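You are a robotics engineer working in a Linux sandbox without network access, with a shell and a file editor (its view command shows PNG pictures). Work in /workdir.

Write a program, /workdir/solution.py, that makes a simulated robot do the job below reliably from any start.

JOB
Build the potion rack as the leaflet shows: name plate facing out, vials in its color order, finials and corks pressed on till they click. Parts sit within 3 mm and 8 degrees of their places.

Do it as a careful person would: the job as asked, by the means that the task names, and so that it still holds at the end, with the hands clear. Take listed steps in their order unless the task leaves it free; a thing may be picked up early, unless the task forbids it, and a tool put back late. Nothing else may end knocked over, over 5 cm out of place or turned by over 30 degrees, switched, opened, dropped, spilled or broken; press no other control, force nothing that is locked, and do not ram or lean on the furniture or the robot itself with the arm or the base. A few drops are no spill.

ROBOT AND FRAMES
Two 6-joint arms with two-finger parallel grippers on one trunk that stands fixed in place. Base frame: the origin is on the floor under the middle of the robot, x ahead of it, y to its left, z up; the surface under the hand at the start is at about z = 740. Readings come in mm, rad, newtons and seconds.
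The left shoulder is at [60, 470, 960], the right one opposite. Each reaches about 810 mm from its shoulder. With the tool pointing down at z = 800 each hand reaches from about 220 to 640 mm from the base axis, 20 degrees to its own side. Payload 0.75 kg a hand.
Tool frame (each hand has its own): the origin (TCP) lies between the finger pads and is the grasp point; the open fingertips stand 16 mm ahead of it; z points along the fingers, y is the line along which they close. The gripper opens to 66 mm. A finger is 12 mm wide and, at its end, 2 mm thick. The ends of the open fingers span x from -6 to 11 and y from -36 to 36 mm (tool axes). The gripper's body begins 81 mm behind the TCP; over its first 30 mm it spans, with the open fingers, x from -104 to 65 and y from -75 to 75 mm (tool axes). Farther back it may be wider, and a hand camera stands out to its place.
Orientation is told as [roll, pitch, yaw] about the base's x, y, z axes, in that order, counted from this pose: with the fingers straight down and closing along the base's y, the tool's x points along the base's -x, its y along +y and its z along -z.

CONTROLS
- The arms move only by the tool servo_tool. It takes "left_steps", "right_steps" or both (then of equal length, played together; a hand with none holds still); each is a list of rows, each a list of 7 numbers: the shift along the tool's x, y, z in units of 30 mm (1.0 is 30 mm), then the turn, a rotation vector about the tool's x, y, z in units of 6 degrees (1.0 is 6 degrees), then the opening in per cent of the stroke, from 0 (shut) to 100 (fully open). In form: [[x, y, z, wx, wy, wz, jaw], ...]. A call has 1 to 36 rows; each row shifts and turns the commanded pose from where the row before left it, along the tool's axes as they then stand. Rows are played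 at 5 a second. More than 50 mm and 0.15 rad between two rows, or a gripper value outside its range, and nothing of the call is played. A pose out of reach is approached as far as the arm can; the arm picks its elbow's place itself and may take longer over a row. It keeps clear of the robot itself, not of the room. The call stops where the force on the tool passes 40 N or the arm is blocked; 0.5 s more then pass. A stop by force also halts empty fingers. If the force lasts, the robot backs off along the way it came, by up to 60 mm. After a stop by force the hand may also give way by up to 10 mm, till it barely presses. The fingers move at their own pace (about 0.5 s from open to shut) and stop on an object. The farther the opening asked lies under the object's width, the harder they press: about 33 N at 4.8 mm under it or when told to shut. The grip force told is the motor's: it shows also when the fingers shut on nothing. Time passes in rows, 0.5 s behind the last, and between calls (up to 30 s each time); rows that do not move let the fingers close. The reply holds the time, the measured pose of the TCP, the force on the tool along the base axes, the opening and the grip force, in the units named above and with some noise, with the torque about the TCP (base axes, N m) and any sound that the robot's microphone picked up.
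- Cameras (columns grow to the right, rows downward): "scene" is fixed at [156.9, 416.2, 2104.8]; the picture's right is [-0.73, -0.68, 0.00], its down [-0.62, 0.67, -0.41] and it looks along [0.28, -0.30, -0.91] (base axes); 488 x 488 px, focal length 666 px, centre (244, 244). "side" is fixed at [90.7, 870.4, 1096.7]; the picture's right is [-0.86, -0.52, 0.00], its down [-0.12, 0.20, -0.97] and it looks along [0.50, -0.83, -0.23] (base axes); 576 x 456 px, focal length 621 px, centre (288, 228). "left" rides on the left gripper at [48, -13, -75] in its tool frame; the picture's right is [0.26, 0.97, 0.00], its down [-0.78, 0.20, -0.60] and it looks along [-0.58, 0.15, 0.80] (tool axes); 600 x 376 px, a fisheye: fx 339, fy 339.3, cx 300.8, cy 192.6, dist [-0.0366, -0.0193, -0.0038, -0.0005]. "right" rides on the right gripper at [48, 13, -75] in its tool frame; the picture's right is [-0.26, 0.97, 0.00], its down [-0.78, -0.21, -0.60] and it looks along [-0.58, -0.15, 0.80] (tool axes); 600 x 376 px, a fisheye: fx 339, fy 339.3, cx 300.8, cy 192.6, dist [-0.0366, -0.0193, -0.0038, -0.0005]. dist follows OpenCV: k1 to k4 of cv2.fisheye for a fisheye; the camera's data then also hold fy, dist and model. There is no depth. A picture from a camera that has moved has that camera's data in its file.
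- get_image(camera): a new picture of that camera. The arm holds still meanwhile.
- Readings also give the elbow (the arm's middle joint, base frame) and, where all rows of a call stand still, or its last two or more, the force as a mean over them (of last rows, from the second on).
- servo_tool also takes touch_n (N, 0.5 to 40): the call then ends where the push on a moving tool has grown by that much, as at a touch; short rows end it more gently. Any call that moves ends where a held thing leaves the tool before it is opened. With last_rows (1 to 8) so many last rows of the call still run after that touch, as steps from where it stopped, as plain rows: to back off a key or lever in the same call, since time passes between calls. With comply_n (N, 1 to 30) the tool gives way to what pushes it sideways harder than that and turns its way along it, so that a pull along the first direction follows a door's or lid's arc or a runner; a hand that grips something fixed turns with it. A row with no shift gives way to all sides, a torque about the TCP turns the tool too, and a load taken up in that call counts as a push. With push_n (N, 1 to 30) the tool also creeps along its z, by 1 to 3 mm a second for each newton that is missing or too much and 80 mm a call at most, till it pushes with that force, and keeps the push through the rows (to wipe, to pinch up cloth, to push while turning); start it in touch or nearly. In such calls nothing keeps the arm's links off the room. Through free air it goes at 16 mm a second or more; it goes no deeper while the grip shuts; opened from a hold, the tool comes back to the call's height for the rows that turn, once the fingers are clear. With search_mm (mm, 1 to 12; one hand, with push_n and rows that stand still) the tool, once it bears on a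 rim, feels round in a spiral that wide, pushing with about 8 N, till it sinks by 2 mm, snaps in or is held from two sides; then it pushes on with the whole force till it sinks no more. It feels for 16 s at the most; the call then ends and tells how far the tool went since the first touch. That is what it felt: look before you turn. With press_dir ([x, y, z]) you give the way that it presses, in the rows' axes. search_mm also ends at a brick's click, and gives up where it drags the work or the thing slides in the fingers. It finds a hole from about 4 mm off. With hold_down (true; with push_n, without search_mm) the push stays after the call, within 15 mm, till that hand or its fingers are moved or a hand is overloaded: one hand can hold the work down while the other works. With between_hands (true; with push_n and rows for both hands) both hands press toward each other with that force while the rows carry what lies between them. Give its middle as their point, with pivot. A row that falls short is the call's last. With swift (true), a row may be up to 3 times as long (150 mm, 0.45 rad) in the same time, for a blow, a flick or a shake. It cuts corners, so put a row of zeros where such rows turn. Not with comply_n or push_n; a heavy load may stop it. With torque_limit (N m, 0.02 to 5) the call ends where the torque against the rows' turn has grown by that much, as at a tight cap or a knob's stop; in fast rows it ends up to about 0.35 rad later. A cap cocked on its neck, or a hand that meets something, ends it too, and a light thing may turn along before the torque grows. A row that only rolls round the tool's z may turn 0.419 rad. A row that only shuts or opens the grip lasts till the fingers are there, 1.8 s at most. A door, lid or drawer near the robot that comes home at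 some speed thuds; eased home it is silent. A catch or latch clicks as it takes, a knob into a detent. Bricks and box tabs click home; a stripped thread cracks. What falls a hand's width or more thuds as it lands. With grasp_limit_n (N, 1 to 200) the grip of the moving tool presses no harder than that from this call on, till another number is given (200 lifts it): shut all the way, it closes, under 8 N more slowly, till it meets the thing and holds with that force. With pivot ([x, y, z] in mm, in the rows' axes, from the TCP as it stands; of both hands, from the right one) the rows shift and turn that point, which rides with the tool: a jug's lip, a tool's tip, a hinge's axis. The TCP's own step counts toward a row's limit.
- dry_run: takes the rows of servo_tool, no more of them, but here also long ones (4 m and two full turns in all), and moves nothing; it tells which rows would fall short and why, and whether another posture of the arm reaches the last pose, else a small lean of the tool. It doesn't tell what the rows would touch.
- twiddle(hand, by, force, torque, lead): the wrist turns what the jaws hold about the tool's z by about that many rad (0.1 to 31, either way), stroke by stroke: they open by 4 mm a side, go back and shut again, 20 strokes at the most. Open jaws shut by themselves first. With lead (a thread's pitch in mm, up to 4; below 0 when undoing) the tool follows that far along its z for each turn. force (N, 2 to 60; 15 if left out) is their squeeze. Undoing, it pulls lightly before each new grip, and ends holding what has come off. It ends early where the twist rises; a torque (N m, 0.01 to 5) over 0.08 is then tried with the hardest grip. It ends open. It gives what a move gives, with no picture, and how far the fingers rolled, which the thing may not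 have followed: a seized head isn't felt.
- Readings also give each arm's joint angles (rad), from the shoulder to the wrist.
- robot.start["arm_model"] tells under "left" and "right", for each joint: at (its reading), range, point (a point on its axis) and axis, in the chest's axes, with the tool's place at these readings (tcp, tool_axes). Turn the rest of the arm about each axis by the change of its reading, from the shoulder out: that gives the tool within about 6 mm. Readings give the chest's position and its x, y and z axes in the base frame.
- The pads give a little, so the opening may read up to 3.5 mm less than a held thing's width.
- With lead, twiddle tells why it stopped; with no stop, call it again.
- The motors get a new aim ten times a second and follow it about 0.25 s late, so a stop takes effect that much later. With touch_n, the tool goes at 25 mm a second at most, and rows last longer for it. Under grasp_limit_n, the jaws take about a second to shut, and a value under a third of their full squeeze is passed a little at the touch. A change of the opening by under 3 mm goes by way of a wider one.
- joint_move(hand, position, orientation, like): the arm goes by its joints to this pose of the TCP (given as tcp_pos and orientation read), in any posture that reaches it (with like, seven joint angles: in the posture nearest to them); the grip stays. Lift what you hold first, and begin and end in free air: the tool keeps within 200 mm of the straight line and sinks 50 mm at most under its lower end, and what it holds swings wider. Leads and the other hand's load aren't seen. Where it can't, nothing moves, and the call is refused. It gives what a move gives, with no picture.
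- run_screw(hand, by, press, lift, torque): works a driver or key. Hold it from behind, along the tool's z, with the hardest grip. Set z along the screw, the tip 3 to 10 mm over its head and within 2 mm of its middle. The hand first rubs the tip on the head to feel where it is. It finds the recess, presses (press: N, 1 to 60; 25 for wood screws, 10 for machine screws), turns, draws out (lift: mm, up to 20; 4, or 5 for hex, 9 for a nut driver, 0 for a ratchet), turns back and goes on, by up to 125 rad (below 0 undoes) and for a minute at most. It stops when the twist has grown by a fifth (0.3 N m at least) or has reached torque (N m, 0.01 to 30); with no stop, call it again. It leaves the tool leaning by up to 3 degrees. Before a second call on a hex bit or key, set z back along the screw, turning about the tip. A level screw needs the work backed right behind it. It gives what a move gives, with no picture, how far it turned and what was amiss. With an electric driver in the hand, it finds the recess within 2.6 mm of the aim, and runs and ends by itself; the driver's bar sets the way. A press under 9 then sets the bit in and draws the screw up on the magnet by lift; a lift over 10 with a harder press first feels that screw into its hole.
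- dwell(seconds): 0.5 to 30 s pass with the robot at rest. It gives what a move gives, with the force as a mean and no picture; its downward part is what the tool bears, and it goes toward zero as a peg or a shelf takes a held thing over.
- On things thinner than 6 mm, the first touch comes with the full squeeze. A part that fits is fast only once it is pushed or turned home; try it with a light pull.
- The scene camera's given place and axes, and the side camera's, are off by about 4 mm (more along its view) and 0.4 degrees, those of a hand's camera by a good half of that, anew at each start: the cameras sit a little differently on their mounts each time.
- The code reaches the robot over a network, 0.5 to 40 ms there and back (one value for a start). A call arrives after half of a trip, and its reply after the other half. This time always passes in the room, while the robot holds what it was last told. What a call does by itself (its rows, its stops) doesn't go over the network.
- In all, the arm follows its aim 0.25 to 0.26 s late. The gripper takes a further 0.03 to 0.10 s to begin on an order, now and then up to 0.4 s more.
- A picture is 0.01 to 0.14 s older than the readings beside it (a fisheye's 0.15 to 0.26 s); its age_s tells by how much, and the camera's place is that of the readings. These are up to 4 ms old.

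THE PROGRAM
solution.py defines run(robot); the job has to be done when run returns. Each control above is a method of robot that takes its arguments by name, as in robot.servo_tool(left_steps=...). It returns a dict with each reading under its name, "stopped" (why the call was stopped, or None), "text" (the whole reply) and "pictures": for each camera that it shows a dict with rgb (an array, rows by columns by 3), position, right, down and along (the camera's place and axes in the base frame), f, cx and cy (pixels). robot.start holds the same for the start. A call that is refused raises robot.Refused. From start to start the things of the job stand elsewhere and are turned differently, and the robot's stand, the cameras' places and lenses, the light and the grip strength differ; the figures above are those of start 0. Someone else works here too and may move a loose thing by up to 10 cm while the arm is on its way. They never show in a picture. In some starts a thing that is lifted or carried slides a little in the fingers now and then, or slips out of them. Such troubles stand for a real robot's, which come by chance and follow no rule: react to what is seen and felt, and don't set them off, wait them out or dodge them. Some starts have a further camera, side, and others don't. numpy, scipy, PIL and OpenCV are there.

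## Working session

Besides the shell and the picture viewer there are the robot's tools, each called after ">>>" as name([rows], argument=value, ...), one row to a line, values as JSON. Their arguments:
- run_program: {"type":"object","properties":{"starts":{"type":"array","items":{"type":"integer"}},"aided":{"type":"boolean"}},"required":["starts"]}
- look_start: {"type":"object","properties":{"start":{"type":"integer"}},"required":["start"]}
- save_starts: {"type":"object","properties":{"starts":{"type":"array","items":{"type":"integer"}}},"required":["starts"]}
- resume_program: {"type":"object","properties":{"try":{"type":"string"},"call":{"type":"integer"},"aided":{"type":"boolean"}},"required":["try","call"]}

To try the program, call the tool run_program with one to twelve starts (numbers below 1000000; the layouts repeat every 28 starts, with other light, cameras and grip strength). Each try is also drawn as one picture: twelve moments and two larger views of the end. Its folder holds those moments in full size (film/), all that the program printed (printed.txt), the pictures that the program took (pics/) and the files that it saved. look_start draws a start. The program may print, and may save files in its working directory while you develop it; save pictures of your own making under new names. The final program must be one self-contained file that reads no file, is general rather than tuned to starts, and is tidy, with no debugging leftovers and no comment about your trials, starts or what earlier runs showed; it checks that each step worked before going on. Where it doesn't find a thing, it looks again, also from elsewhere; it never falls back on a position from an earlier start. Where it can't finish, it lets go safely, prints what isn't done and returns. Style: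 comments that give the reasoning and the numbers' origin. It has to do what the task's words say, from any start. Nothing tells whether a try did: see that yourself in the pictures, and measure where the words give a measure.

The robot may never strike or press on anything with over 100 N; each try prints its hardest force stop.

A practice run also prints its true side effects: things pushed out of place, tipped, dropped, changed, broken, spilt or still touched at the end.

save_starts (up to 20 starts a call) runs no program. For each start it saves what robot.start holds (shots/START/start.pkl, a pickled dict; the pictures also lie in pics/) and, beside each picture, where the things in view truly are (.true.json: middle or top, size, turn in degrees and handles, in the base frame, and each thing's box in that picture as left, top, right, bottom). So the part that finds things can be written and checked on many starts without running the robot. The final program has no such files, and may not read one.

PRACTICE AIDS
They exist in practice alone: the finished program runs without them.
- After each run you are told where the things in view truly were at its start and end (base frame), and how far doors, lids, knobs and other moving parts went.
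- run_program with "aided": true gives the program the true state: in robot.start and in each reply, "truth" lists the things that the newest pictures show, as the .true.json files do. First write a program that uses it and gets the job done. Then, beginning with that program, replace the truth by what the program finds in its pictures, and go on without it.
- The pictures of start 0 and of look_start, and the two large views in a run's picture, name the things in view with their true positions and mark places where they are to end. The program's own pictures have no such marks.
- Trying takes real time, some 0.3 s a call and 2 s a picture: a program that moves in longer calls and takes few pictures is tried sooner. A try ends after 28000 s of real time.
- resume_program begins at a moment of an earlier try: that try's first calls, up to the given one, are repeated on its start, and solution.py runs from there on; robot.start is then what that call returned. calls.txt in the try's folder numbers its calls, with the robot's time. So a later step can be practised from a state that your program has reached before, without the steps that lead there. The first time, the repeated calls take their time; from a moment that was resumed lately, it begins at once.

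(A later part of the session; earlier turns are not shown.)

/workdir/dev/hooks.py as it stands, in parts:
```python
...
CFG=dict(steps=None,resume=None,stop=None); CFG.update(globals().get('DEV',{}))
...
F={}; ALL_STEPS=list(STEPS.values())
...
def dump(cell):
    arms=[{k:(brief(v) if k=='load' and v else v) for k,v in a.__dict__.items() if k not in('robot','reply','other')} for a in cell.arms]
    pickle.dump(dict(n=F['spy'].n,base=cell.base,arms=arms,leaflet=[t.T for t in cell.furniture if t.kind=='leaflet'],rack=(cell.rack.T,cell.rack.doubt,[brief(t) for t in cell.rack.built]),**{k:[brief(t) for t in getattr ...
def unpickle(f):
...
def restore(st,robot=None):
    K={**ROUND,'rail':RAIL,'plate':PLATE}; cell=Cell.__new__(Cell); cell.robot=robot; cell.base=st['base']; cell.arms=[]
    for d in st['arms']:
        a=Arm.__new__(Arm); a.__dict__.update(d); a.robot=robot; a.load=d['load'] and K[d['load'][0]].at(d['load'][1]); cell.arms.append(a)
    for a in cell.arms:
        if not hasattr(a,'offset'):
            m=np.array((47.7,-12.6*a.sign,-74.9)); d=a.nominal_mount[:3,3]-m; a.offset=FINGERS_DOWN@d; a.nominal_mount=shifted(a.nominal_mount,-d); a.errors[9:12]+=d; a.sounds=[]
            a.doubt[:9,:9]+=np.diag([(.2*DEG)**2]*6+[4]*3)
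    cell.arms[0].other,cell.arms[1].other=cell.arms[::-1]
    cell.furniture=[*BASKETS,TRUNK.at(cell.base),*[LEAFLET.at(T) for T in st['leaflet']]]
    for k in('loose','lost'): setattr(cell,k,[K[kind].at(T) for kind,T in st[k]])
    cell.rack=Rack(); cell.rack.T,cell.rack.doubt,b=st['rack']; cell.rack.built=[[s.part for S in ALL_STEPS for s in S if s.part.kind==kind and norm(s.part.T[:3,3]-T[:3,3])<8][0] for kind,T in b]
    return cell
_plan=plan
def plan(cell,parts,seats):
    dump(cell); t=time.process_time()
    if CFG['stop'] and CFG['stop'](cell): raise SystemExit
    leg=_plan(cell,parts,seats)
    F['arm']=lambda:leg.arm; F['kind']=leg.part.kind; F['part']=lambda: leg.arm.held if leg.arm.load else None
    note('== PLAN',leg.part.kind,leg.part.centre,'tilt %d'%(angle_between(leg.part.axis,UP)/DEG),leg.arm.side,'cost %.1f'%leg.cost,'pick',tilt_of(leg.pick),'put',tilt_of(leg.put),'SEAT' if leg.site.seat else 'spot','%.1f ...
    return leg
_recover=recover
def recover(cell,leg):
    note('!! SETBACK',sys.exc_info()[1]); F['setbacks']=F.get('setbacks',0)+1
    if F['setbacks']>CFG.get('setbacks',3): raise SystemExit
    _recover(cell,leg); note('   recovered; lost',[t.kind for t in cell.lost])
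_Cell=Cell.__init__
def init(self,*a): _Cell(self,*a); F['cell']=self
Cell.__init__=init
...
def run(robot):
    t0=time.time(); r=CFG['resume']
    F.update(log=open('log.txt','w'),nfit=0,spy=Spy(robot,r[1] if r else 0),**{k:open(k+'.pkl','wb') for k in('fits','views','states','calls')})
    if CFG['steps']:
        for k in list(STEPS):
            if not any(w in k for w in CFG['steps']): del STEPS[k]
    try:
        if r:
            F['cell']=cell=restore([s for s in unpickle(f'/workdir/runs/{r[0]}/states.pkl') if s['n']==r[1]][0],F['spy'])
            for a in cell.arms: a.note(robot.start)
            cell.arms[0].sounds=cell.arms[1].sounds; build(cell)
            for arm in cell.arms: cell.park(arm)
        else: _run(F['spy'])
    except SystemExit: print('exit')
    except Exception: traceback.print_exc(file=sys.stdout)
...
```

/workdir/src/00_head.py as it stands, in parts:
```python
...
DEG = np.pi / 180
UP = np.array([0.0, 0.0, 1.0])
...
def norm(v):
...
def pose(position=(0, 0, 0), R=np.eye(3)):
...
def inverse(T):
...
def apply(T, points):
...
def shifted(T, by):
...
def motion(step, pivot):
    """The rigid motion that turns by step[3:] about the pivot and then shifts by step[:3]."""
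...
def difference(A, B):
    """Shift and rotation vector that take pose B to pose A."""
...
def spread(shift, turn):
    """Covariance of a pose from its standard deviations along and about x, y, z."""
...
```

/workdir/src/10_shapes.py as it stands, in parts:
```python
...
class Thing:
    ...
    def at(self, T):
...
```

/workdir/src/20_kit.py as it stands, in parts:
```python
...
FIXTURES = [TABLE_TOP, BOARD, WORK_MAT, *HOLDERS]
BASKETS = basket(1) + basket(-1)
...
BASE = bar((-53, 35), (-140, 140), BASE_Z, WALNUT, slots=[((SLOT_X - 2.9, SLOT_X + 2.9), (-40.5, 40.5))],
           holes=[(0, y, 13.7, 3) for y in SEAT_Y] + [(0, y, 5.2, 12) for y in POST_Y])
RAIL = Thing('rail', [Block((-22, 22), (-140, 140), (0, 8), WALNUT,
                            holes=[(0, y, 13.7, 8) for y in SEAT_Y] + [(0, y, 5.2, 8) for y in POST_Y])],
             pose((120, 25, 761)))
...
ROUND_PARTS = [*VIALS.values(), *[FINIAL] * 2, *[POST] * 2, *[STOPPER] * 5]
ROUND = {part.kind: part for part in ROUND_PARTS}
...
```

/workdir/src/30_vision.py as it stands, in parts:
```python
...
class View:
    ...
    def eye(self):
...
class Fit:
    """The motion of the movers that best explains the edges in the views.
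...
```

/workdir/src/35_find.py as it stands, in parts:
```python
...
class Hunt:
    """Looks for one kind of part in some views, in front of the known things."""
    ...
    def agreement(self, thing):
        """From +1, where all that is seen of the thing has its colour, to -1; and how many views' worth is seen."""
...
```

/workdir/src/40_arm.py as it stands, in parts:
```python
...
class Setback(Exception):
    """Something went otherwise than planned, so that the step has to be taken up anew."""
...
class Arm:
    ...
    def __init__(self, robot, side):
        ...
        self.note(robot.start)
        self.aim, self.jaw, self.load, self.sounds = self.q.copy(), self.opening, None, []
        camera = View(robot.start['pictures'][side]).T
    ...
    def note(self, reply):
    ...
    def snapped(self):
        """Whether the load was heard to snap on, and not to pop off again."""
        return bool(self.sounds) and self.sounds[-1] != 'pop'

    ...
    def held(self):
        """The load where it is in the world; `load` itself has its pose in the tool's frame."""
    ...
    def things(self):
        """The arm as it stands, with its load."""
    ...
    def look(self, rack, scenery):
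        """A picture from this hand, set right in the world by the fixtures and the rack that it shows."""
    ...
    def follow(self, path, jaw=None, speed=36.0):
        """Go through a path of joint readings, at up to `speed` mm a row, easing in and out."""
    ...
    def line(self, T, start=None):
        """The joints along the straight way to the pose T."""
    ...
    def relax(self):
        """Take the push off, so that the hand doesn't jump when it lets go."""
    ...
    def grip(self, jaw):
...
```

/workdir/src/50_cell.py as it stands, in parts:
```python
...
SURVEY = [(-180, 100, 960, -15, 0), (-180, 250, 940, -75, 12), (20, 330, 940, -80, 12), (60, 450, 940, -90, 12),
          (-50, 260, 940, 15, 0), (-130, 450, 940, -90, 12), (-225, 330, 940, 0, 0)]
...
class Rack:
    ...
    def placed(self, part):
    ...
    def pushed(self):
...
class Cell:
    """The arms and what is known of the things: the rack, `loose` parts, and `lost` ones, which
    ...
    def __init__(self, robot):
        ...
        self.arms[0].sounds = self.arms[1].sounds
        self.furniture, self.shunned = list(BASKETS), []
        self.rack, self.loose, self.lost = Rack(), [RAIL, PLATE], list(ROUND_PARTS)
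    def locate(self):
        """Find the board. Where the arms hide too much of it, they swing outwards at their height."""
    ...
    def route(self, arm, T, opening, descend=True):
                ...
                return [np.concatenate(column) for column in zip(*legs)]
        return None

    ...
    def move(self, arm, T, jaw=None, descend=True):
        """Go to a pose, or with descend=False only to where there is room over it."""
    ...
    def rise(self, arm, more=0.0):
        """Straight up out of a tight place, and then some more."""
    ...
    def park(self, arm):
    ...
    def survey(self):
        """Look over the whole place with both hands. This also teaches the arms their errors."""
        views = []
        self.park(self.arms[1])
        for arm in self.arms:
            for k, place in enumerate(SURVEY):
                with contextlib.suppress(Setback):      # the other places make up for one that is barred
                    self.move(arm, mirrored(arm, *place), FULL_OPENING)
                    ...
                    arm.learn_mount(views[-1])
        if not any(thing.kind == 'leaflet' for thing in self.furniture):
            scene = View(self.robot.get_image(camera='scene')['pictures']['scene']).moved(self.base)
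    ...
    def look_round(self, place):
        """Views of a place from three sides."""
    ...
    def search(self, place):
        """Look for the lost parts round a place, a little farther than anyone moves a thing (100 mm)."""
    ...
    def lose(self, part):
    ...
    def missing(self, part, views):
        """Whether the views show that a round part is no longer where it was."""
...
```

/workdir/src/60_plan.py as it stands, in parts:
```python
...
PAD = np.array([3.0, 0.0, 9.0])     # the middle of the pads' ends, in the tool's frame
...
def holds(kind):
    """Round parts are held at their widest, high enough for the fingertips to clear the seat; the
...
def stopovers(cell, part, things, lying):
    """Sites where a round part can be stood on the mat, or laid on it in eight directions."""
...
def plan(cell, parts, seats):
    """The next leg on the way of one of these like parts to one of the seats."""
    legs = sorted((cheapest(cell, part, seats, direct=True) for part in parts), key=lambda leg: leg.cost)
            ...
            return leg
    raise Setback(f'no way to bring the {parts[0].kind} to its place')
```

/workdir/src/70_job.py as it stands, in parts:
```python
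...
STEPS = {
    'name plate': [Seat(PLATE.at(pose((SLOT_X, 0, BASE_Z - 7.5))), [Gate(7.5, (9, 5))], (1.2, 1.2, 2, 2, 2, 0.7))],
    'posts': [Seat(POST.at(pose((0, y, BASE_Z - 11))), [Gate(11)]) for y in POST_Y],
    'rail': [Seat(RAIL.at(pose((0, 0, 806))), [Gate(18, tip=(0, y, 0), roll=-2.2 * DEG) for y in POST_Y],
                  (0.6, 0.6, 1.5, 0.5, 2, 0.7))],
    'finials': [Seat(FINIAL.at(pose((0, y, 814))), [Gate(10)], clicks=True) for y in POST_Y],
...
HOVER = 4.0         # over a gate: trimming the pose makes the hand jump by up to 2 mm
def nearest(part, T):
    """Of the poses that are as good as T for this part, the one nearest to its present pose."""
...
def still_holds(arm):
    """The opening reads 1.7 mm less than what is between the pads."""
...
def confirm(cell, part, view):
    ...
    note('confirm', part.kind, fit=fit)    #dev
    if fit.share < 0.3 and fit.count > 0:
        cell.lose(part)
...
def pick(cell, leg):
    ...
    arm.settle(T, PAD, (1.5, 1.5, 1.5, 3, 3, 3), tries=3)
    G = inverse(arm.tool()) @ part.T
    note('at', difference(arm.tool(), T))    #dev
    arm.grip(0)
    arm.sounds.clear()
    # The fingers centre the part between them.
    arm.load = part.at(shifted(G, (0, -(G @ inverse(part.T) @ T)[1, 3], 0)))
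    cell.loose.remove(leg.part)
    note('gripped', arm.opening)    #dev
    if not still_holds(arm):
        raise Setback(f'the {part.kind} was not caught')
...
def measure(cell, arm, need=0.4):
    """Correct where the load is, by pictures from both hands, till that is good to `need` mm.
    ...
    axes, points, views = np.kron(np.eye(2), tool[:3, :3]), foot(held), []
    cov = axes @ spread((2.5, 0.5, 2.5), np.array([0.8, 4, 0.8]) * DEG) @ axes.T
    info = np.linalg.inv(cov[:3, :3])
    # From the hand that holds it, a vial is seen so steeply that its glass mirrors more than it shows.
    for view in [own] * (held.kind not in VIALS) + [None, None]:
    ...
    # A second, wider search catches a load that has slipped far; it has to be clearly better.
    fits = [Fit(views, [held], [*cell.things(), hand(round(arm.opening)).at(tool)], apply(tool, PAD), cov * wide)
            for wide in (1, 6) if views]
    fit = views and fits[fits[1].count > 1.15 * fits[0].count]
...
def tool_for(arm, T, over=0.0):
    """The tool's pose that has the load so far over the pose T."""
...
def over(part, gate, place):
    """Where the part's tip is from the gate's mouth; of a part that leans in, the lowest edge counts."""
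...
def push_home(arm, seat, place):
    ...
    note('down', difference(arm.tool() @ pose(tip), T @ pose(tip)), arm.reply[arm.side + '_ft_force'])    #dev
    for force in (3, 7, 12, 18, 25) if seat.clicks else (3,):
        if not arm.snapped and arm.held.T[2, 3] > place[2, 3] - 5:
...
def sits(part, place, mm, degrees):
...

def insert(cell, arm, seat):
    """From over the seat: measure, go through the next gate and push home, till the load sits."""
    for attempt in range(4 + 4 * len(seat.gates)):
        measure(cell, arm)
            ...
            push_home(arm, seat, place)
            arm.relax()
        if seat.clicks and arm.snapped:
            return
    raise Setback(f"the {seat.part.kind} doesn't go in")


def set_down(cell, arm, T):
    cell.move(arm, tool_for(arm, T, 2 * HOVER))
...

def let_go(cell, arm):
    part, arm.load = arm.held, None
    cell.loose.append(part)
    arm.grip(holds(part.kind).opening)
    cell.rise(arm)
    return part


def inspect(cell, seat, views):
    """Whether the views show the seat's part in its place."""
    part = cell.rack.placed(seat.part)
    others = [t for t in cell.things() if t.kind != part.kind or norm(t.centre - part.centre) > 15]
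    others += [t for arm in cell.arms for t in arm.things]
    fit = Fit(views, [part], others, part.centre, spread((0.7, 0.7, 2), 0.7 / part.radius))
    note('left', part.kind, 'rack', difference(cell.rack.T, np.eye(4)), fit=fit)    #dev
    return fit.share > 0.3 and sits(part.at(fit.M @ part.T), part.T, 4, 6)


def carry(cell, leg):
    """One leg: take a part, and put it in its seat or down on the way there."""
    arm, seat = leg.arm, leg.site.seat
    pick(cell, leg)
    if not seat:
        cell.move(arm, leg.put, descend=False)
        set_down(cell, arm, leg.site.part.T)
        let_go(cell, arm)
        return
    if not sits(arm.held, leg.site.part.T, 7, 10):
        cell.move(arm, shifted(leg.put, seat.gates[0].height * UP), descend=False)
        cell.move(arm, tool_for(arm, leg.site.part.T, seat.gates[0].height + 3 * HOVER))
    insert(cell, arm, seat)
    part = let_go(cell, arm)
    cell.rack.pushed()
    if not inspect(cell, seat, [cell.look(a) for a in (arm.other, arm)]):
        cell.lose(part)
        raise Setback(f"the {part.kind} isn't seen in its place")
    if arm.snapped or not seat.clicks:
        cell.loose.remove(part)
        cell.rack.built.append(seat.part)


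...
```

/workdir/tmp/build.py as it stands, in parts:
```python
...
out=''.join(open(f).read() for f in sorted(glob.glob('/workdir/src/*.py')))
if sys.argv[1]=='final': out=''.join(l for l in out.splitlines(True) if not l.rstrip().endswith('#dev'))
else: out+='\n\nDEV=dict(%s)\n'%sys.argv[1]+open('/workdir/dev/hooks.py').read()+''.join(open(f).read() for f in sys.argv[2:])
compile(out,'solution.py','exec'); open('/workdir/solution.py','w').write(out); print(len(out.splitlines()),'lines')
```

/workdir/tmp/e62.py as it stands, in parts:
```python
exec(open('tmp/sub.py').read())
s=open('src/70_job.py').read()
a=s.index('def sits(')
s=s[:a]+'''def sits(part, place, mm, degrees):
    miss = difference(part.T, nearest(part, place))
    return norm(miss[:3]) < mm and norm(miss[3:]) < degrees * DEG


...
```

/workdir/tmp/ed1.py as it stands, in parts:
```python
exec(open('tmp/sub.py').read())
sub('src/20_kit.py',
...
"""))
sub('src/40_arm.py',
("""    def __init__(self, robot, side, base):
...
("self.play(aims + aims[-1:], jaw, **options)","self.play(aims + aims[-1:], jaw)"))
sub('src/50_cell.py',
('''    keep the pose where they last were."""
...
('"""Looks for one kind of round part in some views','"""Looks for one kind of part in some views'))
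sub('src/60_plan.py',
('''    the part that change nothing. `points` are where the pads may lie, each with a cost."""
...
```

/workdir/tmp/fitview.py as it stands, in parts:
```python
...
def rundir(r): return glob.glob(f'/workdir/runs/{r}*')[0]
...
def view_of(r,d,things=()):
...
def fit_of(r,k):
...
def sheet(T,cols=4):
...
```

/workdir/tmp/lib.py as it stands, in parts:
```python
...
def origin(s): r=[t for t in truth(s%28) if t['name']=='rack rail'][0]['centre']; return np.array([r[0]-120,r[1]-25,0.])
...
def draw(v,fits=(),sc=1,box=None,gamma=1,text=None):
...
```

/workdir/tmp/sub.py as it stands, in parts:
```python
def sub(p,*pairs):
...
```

```bash
cd /workdir && cat > tmp/ed2.py <<'EOF'
exec(open('tmp/sub.py').read())
s=open('src/70_job.py').read()
head=s[:s.index("def set_down(cell, arm, T):")]
tail='''def let_go(cell, arm):
    part, arm.load = arm.held, None
    cell.loose.append(part)
    arm.grip(holds(part.kind).opening)
    return part


def set_down(cell, arm, T, tool):
    """Leave the load at the pose T, with the tool at about that pose."""
    cell.move(arm, tool, descend=False)
    cell.move(arm, tool_for(arm, T, 2 * HOVER))
    with contextlib.suppress(Setback):      # the hold is known to 2 or 3 mm without it
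        measure(cell, arm, need=2.0)
    note('is', difference(arm.held.T, nearest(arm.held, T)))    #dev
    tool = tool_for(arm, T)
    arm.follow(arm.line(shifted(tool, HOVER * UP)), speed=6)
    arm.follow(arm.line(shifted(tool, -1.5 * UP)), speed=4)
    arm.relax()
    note('set', difference(arm.tool(), tool), arm.reply[arm.side + '_ft_force'])    #dev
    let_go(cell, arm)
    cell.rise(arm)


def inspect(cell, seat):
    """The seat's part as the hands see it after letting go; if they don't, they look from elsewhere."""
    for again in (0, 1):
        views = cell.look_round(cell.rack.placed(seat.part).centre) if again else [cell.look(a) for a in cell.arms]
        part = cell.rack.placed(seat.part)
        others = [t for t in cell.things() if t.kind != part.kind or norm(t.centre - part.centre) > 15]
        hands = [t for arm in cell.arms for t in arm.things] * (not again)
        cov = spread((0.7, 0.7, 2), 0.7 / part.radius) * (1 + 8 * again)
        fit = Fit(views, [part], others + hands, part.centre, cov) if views else None
        note('left', part.kind, 'rack', difference(cell.rack.T, np.eye(4)), fit=fit)    #dev
        if fit and fit.share > 0.3 + 0.2 * again:
            return part.at(fit.M @ part.T)
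    return None


def carry(cell, leg):
    """One leg: take a part, and put it in its seat or down on the way there."""
    arm, seat, place = leg.arm, leg.site.seat, leg.site.part.T
    pick(cell, leg)
    if not seat:
        set_down(cell, arm, place, leg.put)
        return
    if not entered(cell, arm.held, seat):
        cell.move(arm, shifted(leg.put, seat.gates[0].height * UP), descend=False)
        cell.move(arm, tool_for(arm, place, seat.gates[0].height + 3 * HOVER))
        arm.sounds.append('nothing yet')
    insert(cell, arm, seat)
    part = let_go(cell, arm)
    cell.rise(arm)
    cell.rack.pushed()
    seen = inspect(cell, seat)
    if not seen:
        cell.lose(part)
        raise Setback(f"the {part.kind} isn't seen in its place")
    cell.loose.remove(part)
    # Pictures of a part in the rack are good to 1 mm and 3 degrees.
    if not sits(seen, cell.rack.placed(seat.part).T, 3.5, 7) or seat.clicks and not arm.snapped:
        cell.loose.append(seen)
        raise Setback(f"the {part.kind} isn't home yet")
    cell.rack.built.append(seat.part)


def put_aside(cell, leg):
    """Set the load down on a free spot that suits its hold, or else where it was taken."""
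    sites = [site for lying in (False, True) if leg.part.kind in ROUND
             for site in stopovers(cell, leg.part, cell.things(), lying) if np.isfinite(site.costs[leg.hold])]
    sites.sort(key=lambda site: site.costs[leg.hold])
    for T, tool in [(site.part.T, site.tools[leg.hold]) for site in sites[:2]] + [(leg.part.T, leg.pick)]:
        if leg.arm.load and still_holds(leg.arm):
            with contextlib.suppress(Setback):
                set_down(cell, leg.arm, T, tool)


def free_hands(cell):
    """Get both hands empty and up. What has entered its seat is left there: it may be wedged, and
    would then take the whole rack along."""
    for arm in cell.arms:
        if arm.load and not (arm.leg.site.seat and entered(cell, arm.held, arm.leg.site.seat)):
            put_aside(cell, arm.leg)
        if arm.load:
            slipped = not still_holds(arm)
            part = let_go(cell, arm)
            if slipped:
                cell.lose(part)
        cell.rise(arm)


def recover(cell):
    free_hands(cell)
    for part in list(cell.lost):
        if part in cell.lost and part not in ROUND_PARTS:       # these have never been seen
            cell.search(part.centre)


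def next_leg(cell, seats):
    kind = seats[0].part.kind
    if not any(part.kind == kind for part in cell.loose):
        cell.survey()
    parts = [part for part in cell.loose if part.kind == kind]
    if not parts:
        raise Setback(f"the {kind} can't be found")
    for part, seat in itertools.product(parts, seats):
        if entered(cell, part, seat):       # it only needs pressing home
            parts, seats = [part], [seat]
    leg = plan(cell, parts, seats)
    if not leg:
        for part in parts:      # it may not lie as it seemed to
            cell.lose(part)
        raise Setback(f'no way to bring the {kind} to its place')
    return leg


def undone(cell):
    """The steps that have empty seats, with these, in the leaflet's order."""
    steps = ((name, [seat for seat in seats if seat.part not in cell.rack.built]) for name, seats in STEPS.items())
    return {name: seats for name, seats in steps if seats}


def review(cell):
    """Look at the finished rack from three sides. A part that is clearly gone from it is lost."""
    rack = cell.rack
    views = cell.look_round(apply(rack.T, (0, 0, 830)))
    for part in list(rack.built):
        rack.built.remove(part)
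        if part.kind in ROUND: note('review', part.kind, *Hunt(part, views, cell.things()).agreement(rack.placed(part)))    #dev
        if part.kind in ROUND and views and cell.missing(rack.placed(part), views):
            cell.lost.append(rack.placed(part))
        else:
            rack.built.append(part)
    if undone(cell):
        raise Setback('a part has come off the rack')


def build(cell):
    """One leg after another. The job is given up after seven setbacks with the same part."""
    setbacks, troubled = collections.Counter(), False
    for _ in range(100):        # a smooth job takes 16 to 24 legs
        name, seats = next(iter(undone(cell).items()), ('last look', []))
        leg = None
        try:
            if troubled:
                recover(cell)
            if not seats:
                return review(cell)
            troubled, leg = False, next_leg(cell, seats)
            carry(cell, leg)
        except Setback as setback:
            print(f'{name}: {setback}')
            trouble(setback)    #dev
            troubled = True
            cell.shunned += [leg.pick, leg.put] if leg else []
            setbacks[name, len(seats)] += 1
            if setbacks[name, len(seats)] >= 7:
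                return


def run(robot):
    cell = Cell(robot)
    try:
        cell.locate()
        cell.survey()
        build(cell)
        free_hands(cell)
        for arm in cell.arms:
            cell.park(arm)
    except Setback as setback:
        print(setback)
    print('Not done: ' + ', '.join(undone(cell)) if undone(cell) else 'The rack is built.')
'''
open('src/70_job.py','w').write(head+tail)
sub('src/70_job.py',
("    if fit.share < 0.3 and fit.count > 0:","    if fit.count and fit.share < (0.3 if part.kind in ROUND else 0.5):"),
("""    G = inverse(arm.tool()) @ part.T
    note('at', difference(arm.tool(), T))    #dev
    arm.grip(0)
    arm.sounds.clear()
    # The fingers centre the part between them.
    arm.load = part.at(shifted(G, (0, -(G @ inverse(part.T) @ T)[1, 3], 0)))
""","""    note('at', difference(arm.tool(), T))    #dev
    if norm(apply(arm.tool(), PAD) - apply(T, PAD)) > 5:
        raise Setback(f"the hand doesn't get to the {part.kind}")
    G = inverse(arm.tool()) @ part.T
    arm.grip(0)
    # The fingers centre the part between them.
    arm.load, arm.leg = part.at(shifted(G, (0, -(G @ inverse(part.T) @ T)[1, 3], 0))), leg
"""),
("""    cov = axes @ spread((2.5, 0.5, 2.5), np.array([0.8, 4, 0.8]) * DEG) @ axes.T
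    info = np.linalg.inv(cov[:3, :3])
""","""    covs = [axes @ spread((slide, 0.5, slide), np.array([0.8, pivot, 0.8]) * DEG) @ axes.T
            for slide, pivot in ((2.5, 4), (6, 10))]
    info = np.linalg.inv(covs[0][:3, :3])
"""),
("""apply(tool, PAD), cov * wide)
            for wide in (1, 6) if views]""","""apply(tool, PAD), cov)
            for cov in covs if views]"""),
("for force in (3, 7, 12, 18, 25) if","for force in (3, 7, 12, 18) if"),
('''def insert(cell, arm, seat):
    """From over the seat: measure, go through the next gate and push home, till the load sits."""
''','''def entered(cell, part, seat):
    """Whether the part has gone into its seat, if not all the way."""
    place, first = cell.rack.placed(seat.part).T, seat.gates[0].height
    offsets = [over(part, gate, place) for gate in seat.gates if gate.height == first]
    return sits(part, place, first + 5, 15) and all(at[2] < -1.5 and norm(at[:2]) < 6 for at in offsets)


def insert(cell, arm, seat):
    """From over the seat: measure, go through the next gate and push home, till the load sits.
    A part that clicks is pressed only once in one hold: if that fails, the hold is at fault."""
'''),
("""            arm.relax()
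        if seat.clicks and arm.snapped:
            return
""","""            arm.relax()
            if seat.clicks:
                return
"""))
sub('src/60_plan.py',
("""    raise Setback(f'no way to bring the {parts[0].kind} to its place')""","    return None"),
('''    """The next leg on the way of one of these like parts to one of the seats."""''','''    """The next leg on the way of one of these like parts to one of the seats, if there is a way."""'''))
sub('src/40_arm.py',
("self.aim, self.jaw, self.load, self.sounds = self.q.copy(), self.opening, None, []","self.aim, self.jaw, self.sounds = self.q.copy(), self.opening, []\n        self.load = self.leg = None     # what it holds, and where that is to go"),
("return bool(self.sounds) and self.sounds[-1] != 'pop'","return self.sounds[-1:] in (['snap'], ['click'])"))
sub('src/50_cell.py',
('''        """Look over the whole place with both hands. This also teaches the arms their errors."""
        views = []
        self.park(self.arms[1])
        for arm in self.arms:
            for k, place in enumerate(SURVEY):
''','''        """Look over the whole place with both hands, each time from somewhat other places.
        This also teaches the arms their errors."""
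        views, scatter = [], np.random.default_rng(self.surveys).uniform(-1, 1, (len(SURVEY), 5)) * (self.surveys > 0)
        self.surveys += 1
        self.park(self.arms[1])
        for arm in self.arms:
            for k, place in enumerate(SURVEY + scatter * (40, 50, 10, 30, 8)):
'''),
("self.furniture, self.shunned = list(BASKETS), []","self.furniture, self.shunned, self.surveys = list(BASKETS), [], 0"),
("        if not any(thing.kind == 'leaflet' for thing in self.furniture):","        if self.surveys == 1:"))
sub('dev/hooks.py',
("""_recover=recover
def recover(cell,leg):
    note('!! SETBACK',sys.exc_info()[1]); F['setbacks']=F.get('setbacks',0)+1
    if F['setbacks']>CFG.get('setbacks',3): raise SystemExit
    _recover(cell,leg); note('   recovered; lost',[t.kind for t in cell.lost])
""","""_recover=recover
def trouble(e):
    note('!! SETBACK',e); F['setbacks']=F.get('setbacks',0)+1
    if F['setbacks']>CFG.get('setbacks',3): raise SystemExit
def recover(cell):
    _recover(cell); note('   recovered; lost',[t.kind for t in cell.lost])
"""),
("    leg=_plan(cell,parts,seats)\n","    leg=_plan(cell,parts,seats)\n    if not leg: note('== NO PLAN',[(p.kind,p.centre,p.axis) for p in parts]); return leg\n"),
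("if k not in('robot','reply','other')}","if k not in('robot','reply','other','leg')}"),
("cell.robot=robot; cell.base=st['base']; cell.arms=[]","cell.robot=robot; cell.base=st['base']; cell.arms=[]; cell.shunned=st.get('shunned',[]); cell.surveys=1"),
("pickle.dump(dict(n=F['spy'].n,base=cell.base,","pickle.dump(dict(n=F['spy'].n,base=cell.base,shunned=cell.shunned,"),
("setattr(cell,k,[K[kind].at(T) for kind,T in st[k]])","setattr(cell,k,[K[kind].at(T) if T[2,3] else K[kind] for kind,T in st[k]])"),
("            cell.arms[0].sounds=cell.arms[1].sounds; build(cell)\n","            cell.arms[0].sounds=cell.arms[1].sounds; build(cell); free_hands(cell)\n"))
EOF
python3 tmp/ed2.py && python3 tmp/build.py "setbacks=5" && cat > tmp/t76.py <<'EOF'
# refit all plate measurements with the new priors; compare with the truth
exec(open('/workdir/tmp/fitview.py').read().split("if __name__")[0])
for r in sys.argv[1:]:
    s=int(r.split('start')[1]); O=origin(s); calls={e['n']:e['r'] for e in unpickle(rundir(r)+'/calls.pkl') if e['n']<130}
    for k,d in enumerate(unpickle(rundir(r)+'/fits.pkl')):
        if d['movers'][0][0]!='plate': break
        if d['tag']!='measure': continue
        V,M,S,p,cov,step=fit_of(r,k); tr=[t for t in calls[V[-1].n]['truth'] if 'plate' in t['name']]
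        if not tr: continue
        tool=[T for kind,T in d['scenery'] if kind=='hand'][0]; axes=np.kron(np.eye(2),tool[:3,:3]); out=[]
        c=np.array(tr[0]['centre'])-O
        for name,views in (('all',V),('side',V[1:])):
          for slide,pivot in ((2.5,4),(6,10)):
            if not views: continue
            f=Fit(views,M,S,p,axes@spread((slide,.5,slide),np.array([.8,pivot,.8])*DEG)@axes.T); out.append('%s %.2f/%d %s'%(name,f.share,f.count,(apply(f.M,M[0].centre)-c).round(1)))
        print(s,k,len(V),'was',(apply(motion(step,p),M[0].centre)-c).round(1),'prior',(M[0].centre-c).round(1),*out,sep=' | ')
EOF
OMP_NUM_THREADS=1 timeout 550 python3 tmp/t76.py 017_start0 017_start5 017_start12 017_start13 017_start14 017_start17 017_start21 017_start22
```

```text
2162 lines
0 | 1 | 2 | was | [ 0.1 -0.7  0.1] | prior | [0.1 0.8 2. ] | all 0.69/95 [ 0.1 -0.7  0.1] | all 0.69/95 [ 0.1 -0.7  0.1] | side 0.73/78 [ 0.3 -0.7  0. ] | side 0.73/77 [ 0.4 -0.7 -0. ]
0 | 2 | 2 | was | [ 0.7 -0.1 -0.7] | prior | [ 0.9 -0.6 -0.9] | all 0.87/93 [ 0.7 -0.1 -0.6] | all 0.87/95 [ 0.7 -0.1 -0.7] | side 0.91/73 [ 1.  -0.2 -0.8] | side 0.91/73 [ 1.  -0.2 -0.8]
0 | 3 | 2 | was | [ 0.7 -0.2 -0.3] | prior | [ 0.7 -0.2  0.1] | all 0.76/81 [ 0.7 -0.2 -0.3] | all 0.77/83 [ 0.7 -0.2 -0.3] | side 0.86/67 [ 0.7 -0.2 -0.3] | side 0.83/64 [ 0.8 -0.2 -0.3]
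0 | 4 | 2 | was | [-0.2 -1.1 -0.7] | prior | [-0.1 -1.1 -1.4] | all 0.89/102 [-0.2 -1.1 -0.7] | all 0.89/102 [-0.2 -1.1 -0.7] | side 0.90/28 [-0.3 -1.1 -0.9] | side 0.94/29 [-0.3 -0.8 -0.8]
5 | 1 | 2 | was | [0.1 0.  0.1] | prior | [-0.2 -0.5  0.3] | all 0.77/119 [0.1 0.  0. ] | all 0.77/120 [0.1 0.  0. ] | side 0.77/97 [-0.1  0.2  0.2] | side 0.77/97 [-0.1  0.2  0.2]
5 | 2 | 2 | was | [ 0.8 -0.4 -0.9] | prior | [ 0.4 -0.2 -1.1] | all 0.84/101 [ 0.8 -0.4 -0.9] | all 0.83/101 [ 0.8 -0.4 -0.9] | side 0.90/86 [ 0.4 -0.4 -0.7] | side 0.89/86 [ 0.4 -0.4 -0.7]
12 | 1 | 2 | was | [-0.3  1.2  0.2] | prior | [-0.3  0.7  1.6] | all 0.64/82 [-0.2  1.1  0.1] | all 0.62/80 [-0.1  0.6  0. ] | side 0.60/58 [-0.3  0.   0.1] | side 0.59/57 [-0.3 -0.1  0.1]
12 | 2 | 2 | was | [-0.7  1.5  0.5] | prior | [-0.7  1.3 -0.1] | all 0.82/98 [-0.7  1.5  0.5] | all 0.82/98 [-0.7  1.5  0.5] | side 0.90/73 [-0.7  1.7  0.5] | side 0.90/72 [-0.8  1.8  0.6]
12 | 3 | 2 | was | [ 0.3 -0.2 -0.4] | prior | [ 0.3  0.2 -0.9] | all 0.75/98 [ 0.3 -0.2 -0.4] | all 0.76/100 [ 0.3 -0.2 -0.4] | side 0.74/60 [ 0.4 -0.4 -0.7] | side 0.79/68 [ 0.4 -0.4 -0.7]
12 | 4 | 2 | was | [-0.2 -0.1 -0.7] | prior | [-0.3 -0.2 -1.7] | all 0.63/41 [-0.1 -0.3 -0.7] | all 0.67/44 [-0.2  0.5 -0.8] | side 0.54/28 [-0.3  0.4 -3.8] | side 0.54/26 [-0.3  0.5 -4.2]
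13 | 1 | 2 | was | [ 0.  -1.   0.1] | prior | [-0.2 -1.  -0.9] | all 0.75/109 [ 0.  -1.   0.1] | all 0.74/107 [ 0.  -1.   0.2] | side 0.68/79 [-0.1 -0.8  0.2] | side 0.69/81 [-0.1 -0.8  0.3]
13 | 2 | 2 | was | [ 0.2 -0.7 -0.7] | prior | [ 0.  -0.4 -0.4] | all 0.85/97 [ 0.2 -0.7 -0.7] | all 0.86/99 [ 0.2 -0.8 -0.7] | side 0.80/24 [ 0.1 -0.6 -1. ] | side 0.81/26 [ 0.1 -3.1 -1. ]
14 | 1 | 2 | was | [0.4 0.3 0.7] | prior | [0.2 0.  2. ] | all 0.70/115 [0.4 0.3 0.7] | all 0.70/114 [0.4 0.3 0.6] | side 0.66/77 [0.3 0.3 0.7] | side 0.66/76 [0.3 0.3 0.7]
14 | 2 | 2 | was | [-0.5  0.4 -0.8] | prior | [-0.3  0.1 -1.2] | all 0.84/121 [-0.5  0.4 -0.8] | all 0.86/125 [-0.5  0.4 -0.8] | side 0.91/95 [-0.3  0.2 -0.9] | side 0.91/94 [-0.3  0.2 -0.9]
14 | 3 | 2 | was | [-0.7 -0.6  0. ] | prior | [-1.  -0.4  0.3] | all 0.74/79 [-0.7 -0.6  0. ] | all 0.75/81 [-0.7 -0.6  0. ] | side 0.80/74 [-0.9 -0.4  0.1] | side 0.80/75 [-0.9 -0.4  0.1]
17 | 1 | 2 | was | [ 1.6 -2.9 -2.1] | prior | [0.1 1.3 1.1] | all 0.61/89 [-0.2  0.6 -0.9] | all 0.62/91 [ 0.2 -3.9 -1.1] | side 0.66/79 [ 0.4 -3.9 -1.2] | side 0.67/80 [ 0.5 -4.1 -1.3]
17 | 2 | 1 | was | [ 1.3  0.6 -1.8] | prior | [ 1.  -2.9 -3.8] | all 0.55/12 [ 1.3  0.7 -1.3] | all 0.33/7 [ 0.9 -5.1 -2.2]
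17 | 3 | 1 | was | [ 0.2  1.5 -5.5] | prior | [ 1.1  0.5 -2. ] | all 0.52/13 [ 1.1  1.  -2. ] | all 0.56/10 [  0.1 -14.1  -2.7]
17 | 4 | 2 | was | [ 1.5 -4.6 -2.6] | prior | [-1.   3.2 -4.4] | all 0.56/70 [ 0.  -1.6 -1.5] | all 0.63/74 [ 0.6 -4.3 -2.2] | side 0.72/63 [-0.5 -3.3 -1.5] | side 0.71/62 [-0.4 -3.4 -1.6]
17 | 5 | 2 | was | [ 1.5 -6.9 -2.1] | prior | [ 1.9 -5.1 -2.5] | all 0.76/86 [ 1.5 -6.9 -2.1] | all 0.75/85 [ 1.5 -7.  -2.1] | side 0.83/81 [ 1.6 -7.1 -2.2] | side 0.82/80 [ 1.6 -7.1 -2.2]
17 | 6 | 1 | was | [ 0.7 -0.8 -3.8] | prior | [ 0.7 -7.4 -2.3] | all 0.89/80 [ 0.7 -0.8 -3.8] | all 0.86/76 [ 0.7 -0.8 -3.9]
17 | 7 | 1 | was | [ 1.2 -3.9 -8.4] | prior | [ 2.3 -1.6 -3.2] | all 0.43/10 [ 1.8 -3.1 -4.7] | all 0.33/6 [ 2.  -6.9 -6.9]
17 | 8 | 2 | was | [ 0.4 -6.5 -1.9] | prior | [-1.7 -2.5 -9. ] | all 0.76/82 [ 0.4 -6.5 -1.9] | all 0.76/82 [ 0.5 -6.5 -1.9] | side 0.90/79 [-0.  -6.1 -1.6] | side 0.90/77 [-0.1 -6.2 -1.6]
21 | 1 | 2 | was | [ 0.4 -0.7  0.3] | prior | [ 0.5 -0.3 -0.1] | all 0.73/109 [ 0.4 -0.7  0.3] | all 0.73/109 [ 0.4 -0.8  0.3] | side 0.79/91 [ 0.4 -0.9  0.3] | side 0.79/90 [ 0.4 -0.9  0.3]
21 | 2 | 2 | was | [-0.3 -0.2 -0.5] | prior | [-0.4 -0.4 -0.6] | all 0.86/98 [-0.3 -0.2 -0.6] | all 0.85/96 [-0.3 -0.3 -0.5] | side 0.90/82 [-0.4 -0.1 -0.5] | side 0.90/82 [-0.5 -0.1 -0.5]
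22 | 1 | 2 | was | [0.8 0.3 1.9] | prior | [0.  1.1 1.7] | all 0.71/130 [0.8 0.3 1.9] | all 0.70/131 [0.8 0.3 1.9] | side 0.73/46 [0.5 1.2 2.8] | side 0.73/46 [0.4 1.6 3.1]
22 | 2 | 2 | was | [ 0.4 -0.5 -0.9] | prior | [ 0.2 -0.9 -1.1] | all 0.86/141 [ 0.4 -0.5 -0.9] | all 0.85/140 [ 0.5 -0.5 -0.9] | side 0.79/57 [ 0.1 -0.4 -0.5] | side 0.78/57 [ 0.2 -0.3 -0.5]
22 | 3 | 2 | was | [ 0.  -0.6 -0.7] | prior | [ 0.3 -0.7 -0.7] | all 0.83/134 [ 0.  -0.6 -0.7] | all 0.83/134 [ 0.  -0.6 -0.7] | side 0.49/22 [ 0.1 -0.9 -2.9] | side 0.74/48 [ 0.2 -1.6 -0.9]
```

```bash
cd /workdir && grep "  look" runs/017_start17/log.txt | head -30 | cut -c1-150; cat > tmp/t77.py <<'EOF'
exec(open('/workdir/tmp/fitview.py').read().split("if __name__")[0])
r=sys.argv[1]; N=list(map(int,sys.argv[2:])); T=[]
for d in unpickle(rundir(r)+'/views.pkl'):
    if d['n'] in N:
        v=view_of(r,d,[BASE]); f=Fit([v],[*FIXTURES,BASE.at(d['rack'])],[RAIL,*BASKETS],v.eye,spread(.01,.001*DEG))
        T.append(draw(v,[f],1.3,text='%d %s %.2f'%(d['n'],d['side'],f.share))); print(d['n'],d['side'],d['errors'][:6]/DEG,d['errors'][6:12],'%.2f %d %.2f %d'%(d['share'],d['count'],d['rshare'],d['rcount']))
cv2.imwrite('/workdir/tmp/a.png',sheet(T,2))
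EOF
OMP_NUM_THREADS=1 timeout 550 python3 tmp/t77.py 017_start17 7 11 39 64
```

```text
   3     5   look left board 0.69 n 157 rack 0.69 n 129 [-12.7 -14.1 -6.9 | 0.2 2.2 1.8] slid [-3.5 -0.5 -0.0]
   5     8   look left board 0.61 n 443 rack 0.51 n 153 [2.2 4.1 5.0 | -0.8 -1.1 -0.1] slid [0.7 -0.2 -0.0]
   7    11   look left board 0.44 n 255 rack 0.50 n 96 [-0.1 -0.1 -0.3 | 0.1 0.3 -0.0] slid [0.0 0.0 0.0]
   9    13   look left board 0.46 n 223 rack 0.47 n 74 [-0.0 -0.0 -0.0 | 0.0 0.0 -0.0] slid [0.0 0.0 0.0]
  11    17   look left board 0.69 n 192 rack 0.55 n 41 [0.0 1.8 1.8 | 0.1 -0.2 -0.7] slid [0.0 0.0 0.0]
  13    22   look left board 0.53 n 315 rack 0.50 n 109 [-2.5 -0.1 3.0 | -0.8 -0.4 0.5] slid [0.0 0.0 0.0]
  15    26   look left board 0.65 n 224 rack 0.00 n 0 [-1.0 1.4 -2.0 | -0.4 0.3 0.2] slid [0.0 0.0 0.0]
  17    29   look right board 0.96 n 220 rack 1.00 n 228 [-13.3 3.4 -2.7 | -1.3 -2.8 1.8] slid [1.3 0.0 0.0]
  39    82   look left board 0.36 n 90 rack 0.50 n 111 [1.4 0.1 2.0 | -0.3 -0.6 0.5] slid [0.0 -0.0 -0.0]
  44    89   look right board 1.00 n 23 rack 0.96 n 25 [-0.0 0.3 -0.1 | -0.0 -0.1 0.0] slid [-0.1 2.6 0.0]
  45    89   look left board 0.20 n 50 rack 0.43 n 92 [-0.0 -0.0 -0.0 | 0.0 0.0 -0.0] slid [0.0 0.0 0.0]
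  46    89   look left board 0.21 n 51 rack 0.45 n 97 [-0.0 -0.0 -0.0 | 0.0 0.0 -0.0] slid [0.0 0.0 0.0]
  53   102   look right board 0.94 n 29 rack 0.97 n 30 [0.2 0.5 -0.2 | 0.0 -0.1 -0.0] slid [0.2 -1.4 -0.0]
  55   103   look left board 0.32 n 66 rack 0.34 n 60 [-0.0 -0.0 -0.1 | 0.0 0.1 -0.1] slid [0.0 0.0 0.0]
  57   105   look left board 0.29 n 59 rack 0.40 n 71 [-0.0 -0.0 -0.0 | 0.0 0.0 -0.0] slid [0.0 0.0 0.0]
  64   114   look left board 0.32 n 75 rack 0.66 n 145 [-1.5 0.7 1.2 | -0.5 -0.4 -0.1] slid [0.3 5.5 -0.0]
  74   129   look left board 0.57 n 113 rack 0.65 n 136 [-0.5 -0.3 -0.5 | -0.6 -0.1 -0.4] slid [0.4 -6.0 -0.0]
  83   142   look right board 0.95 n 21 rack 1.00 n 22 [-0.0 -0.0 0.0 | 0.0 0.0 0.0] slid [0.0 0.0 0.0]
  85   144   look left board 0.87 n 293 rack 0.61 n 148 [-0.8 3.6 0.5 | 0.6 1.7 -0.2] slid [-1.2 -1.4 -0.0]
  87   148   look left board 0.38 n 52 rack 0.36 n 83 [-1.1 -1.9 -0.2 | -0.2 -0.3 0.2] slid [0.0 0.0 0.0]
  94   157   look right board 0.83 n 20 rack 0.93 n 25 [-0.1 -0.1 0.0 | 0.0 0.0 0.0] slid [0.0 0.0 0.0]
  96   159   look left board 0.54 n 104 rack 0.50 n 98 [-1.5 -0.8 0.2 | 0.1 0.5 -0.4] slid [0.0 0.0 0.0]
  98   162   look left board 0.23 n 49 rack 0.36 n 97 [0.6 0.9 -0.2 | 0.1 -0.3 0.3] slid [0.0 0.0 0.0]
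 103   170   look right board 1.00 n 17 rack 0.96 n 25 [0.1 -0.1 -0.2 | -0.0 0.0 -0.0] slid [-3.5 0.3 -0.0]
 105   172   look left board 0.32 n 66 rack 0.64 n 142 [-0.3 -0.5 1.9 | -0.6 -0.7 -0.0] slid [0.2 0.3 -0.0]
 118   200   look right board 0.81 n 108 rack 1.00 n 80 [0.8 -0.3 -0.2 | -0.1 0.3 -0.1] slid [1.4 -2.3 -0.0]
 120   205   look right board 0.90 n 290 rack 1.00 n 178 [-0.3 -0.9 -0.1 | 0.1 0.2 0.2] slid [-1.1 0.5 -0.0]
 126   216   look left board 0.54 n 392 rack 0.06 n 18 [-0.9 0.7 -1.0 | 0.3 -0.3 -0.3] slid [0.0 0.0 0.0]
 128   219   look left board 0.50 n 307 rack 0.37 n 69 [1.7 -1.3 3.4 | -0.2 0.3 0.2] slid [0.0 0.0 0.0]
 130   221   look left board 0.59 n 289 rack 0.74 n 95 [0.3 1.9 1.3 | -1.0 -0.6 -0.1] slid [0.6 0.1 0.0]
7 left [ 0.3   2.79 -1.88 -2.01 -0.6  -0.92] [-15.75  -0.63   7.86  -1.76  -1.11  -0.7 ] 0.44 255 0.50 96
11 left [ 0.58  2.73 -2.35 -2.01 -0.1  -0.43] [-17.49  -0.9    5.97  -1.71  -0.98  -0.72] 0.69 192 0.55 41
39 left [ 1.6   2.   -2.32 -2.79  0.35  0.74] [-20.35  -4.6    2.72  -1.7   -1.27  -0.57] 0.36 90 0.50 111
64 left [ 1.46  1.85 -1.82 -2.79 -0.15  0.65] [-19.55  -4.02   4.08  -1.68  -1.29  -0.54] 0.32 75 0.66 145
```

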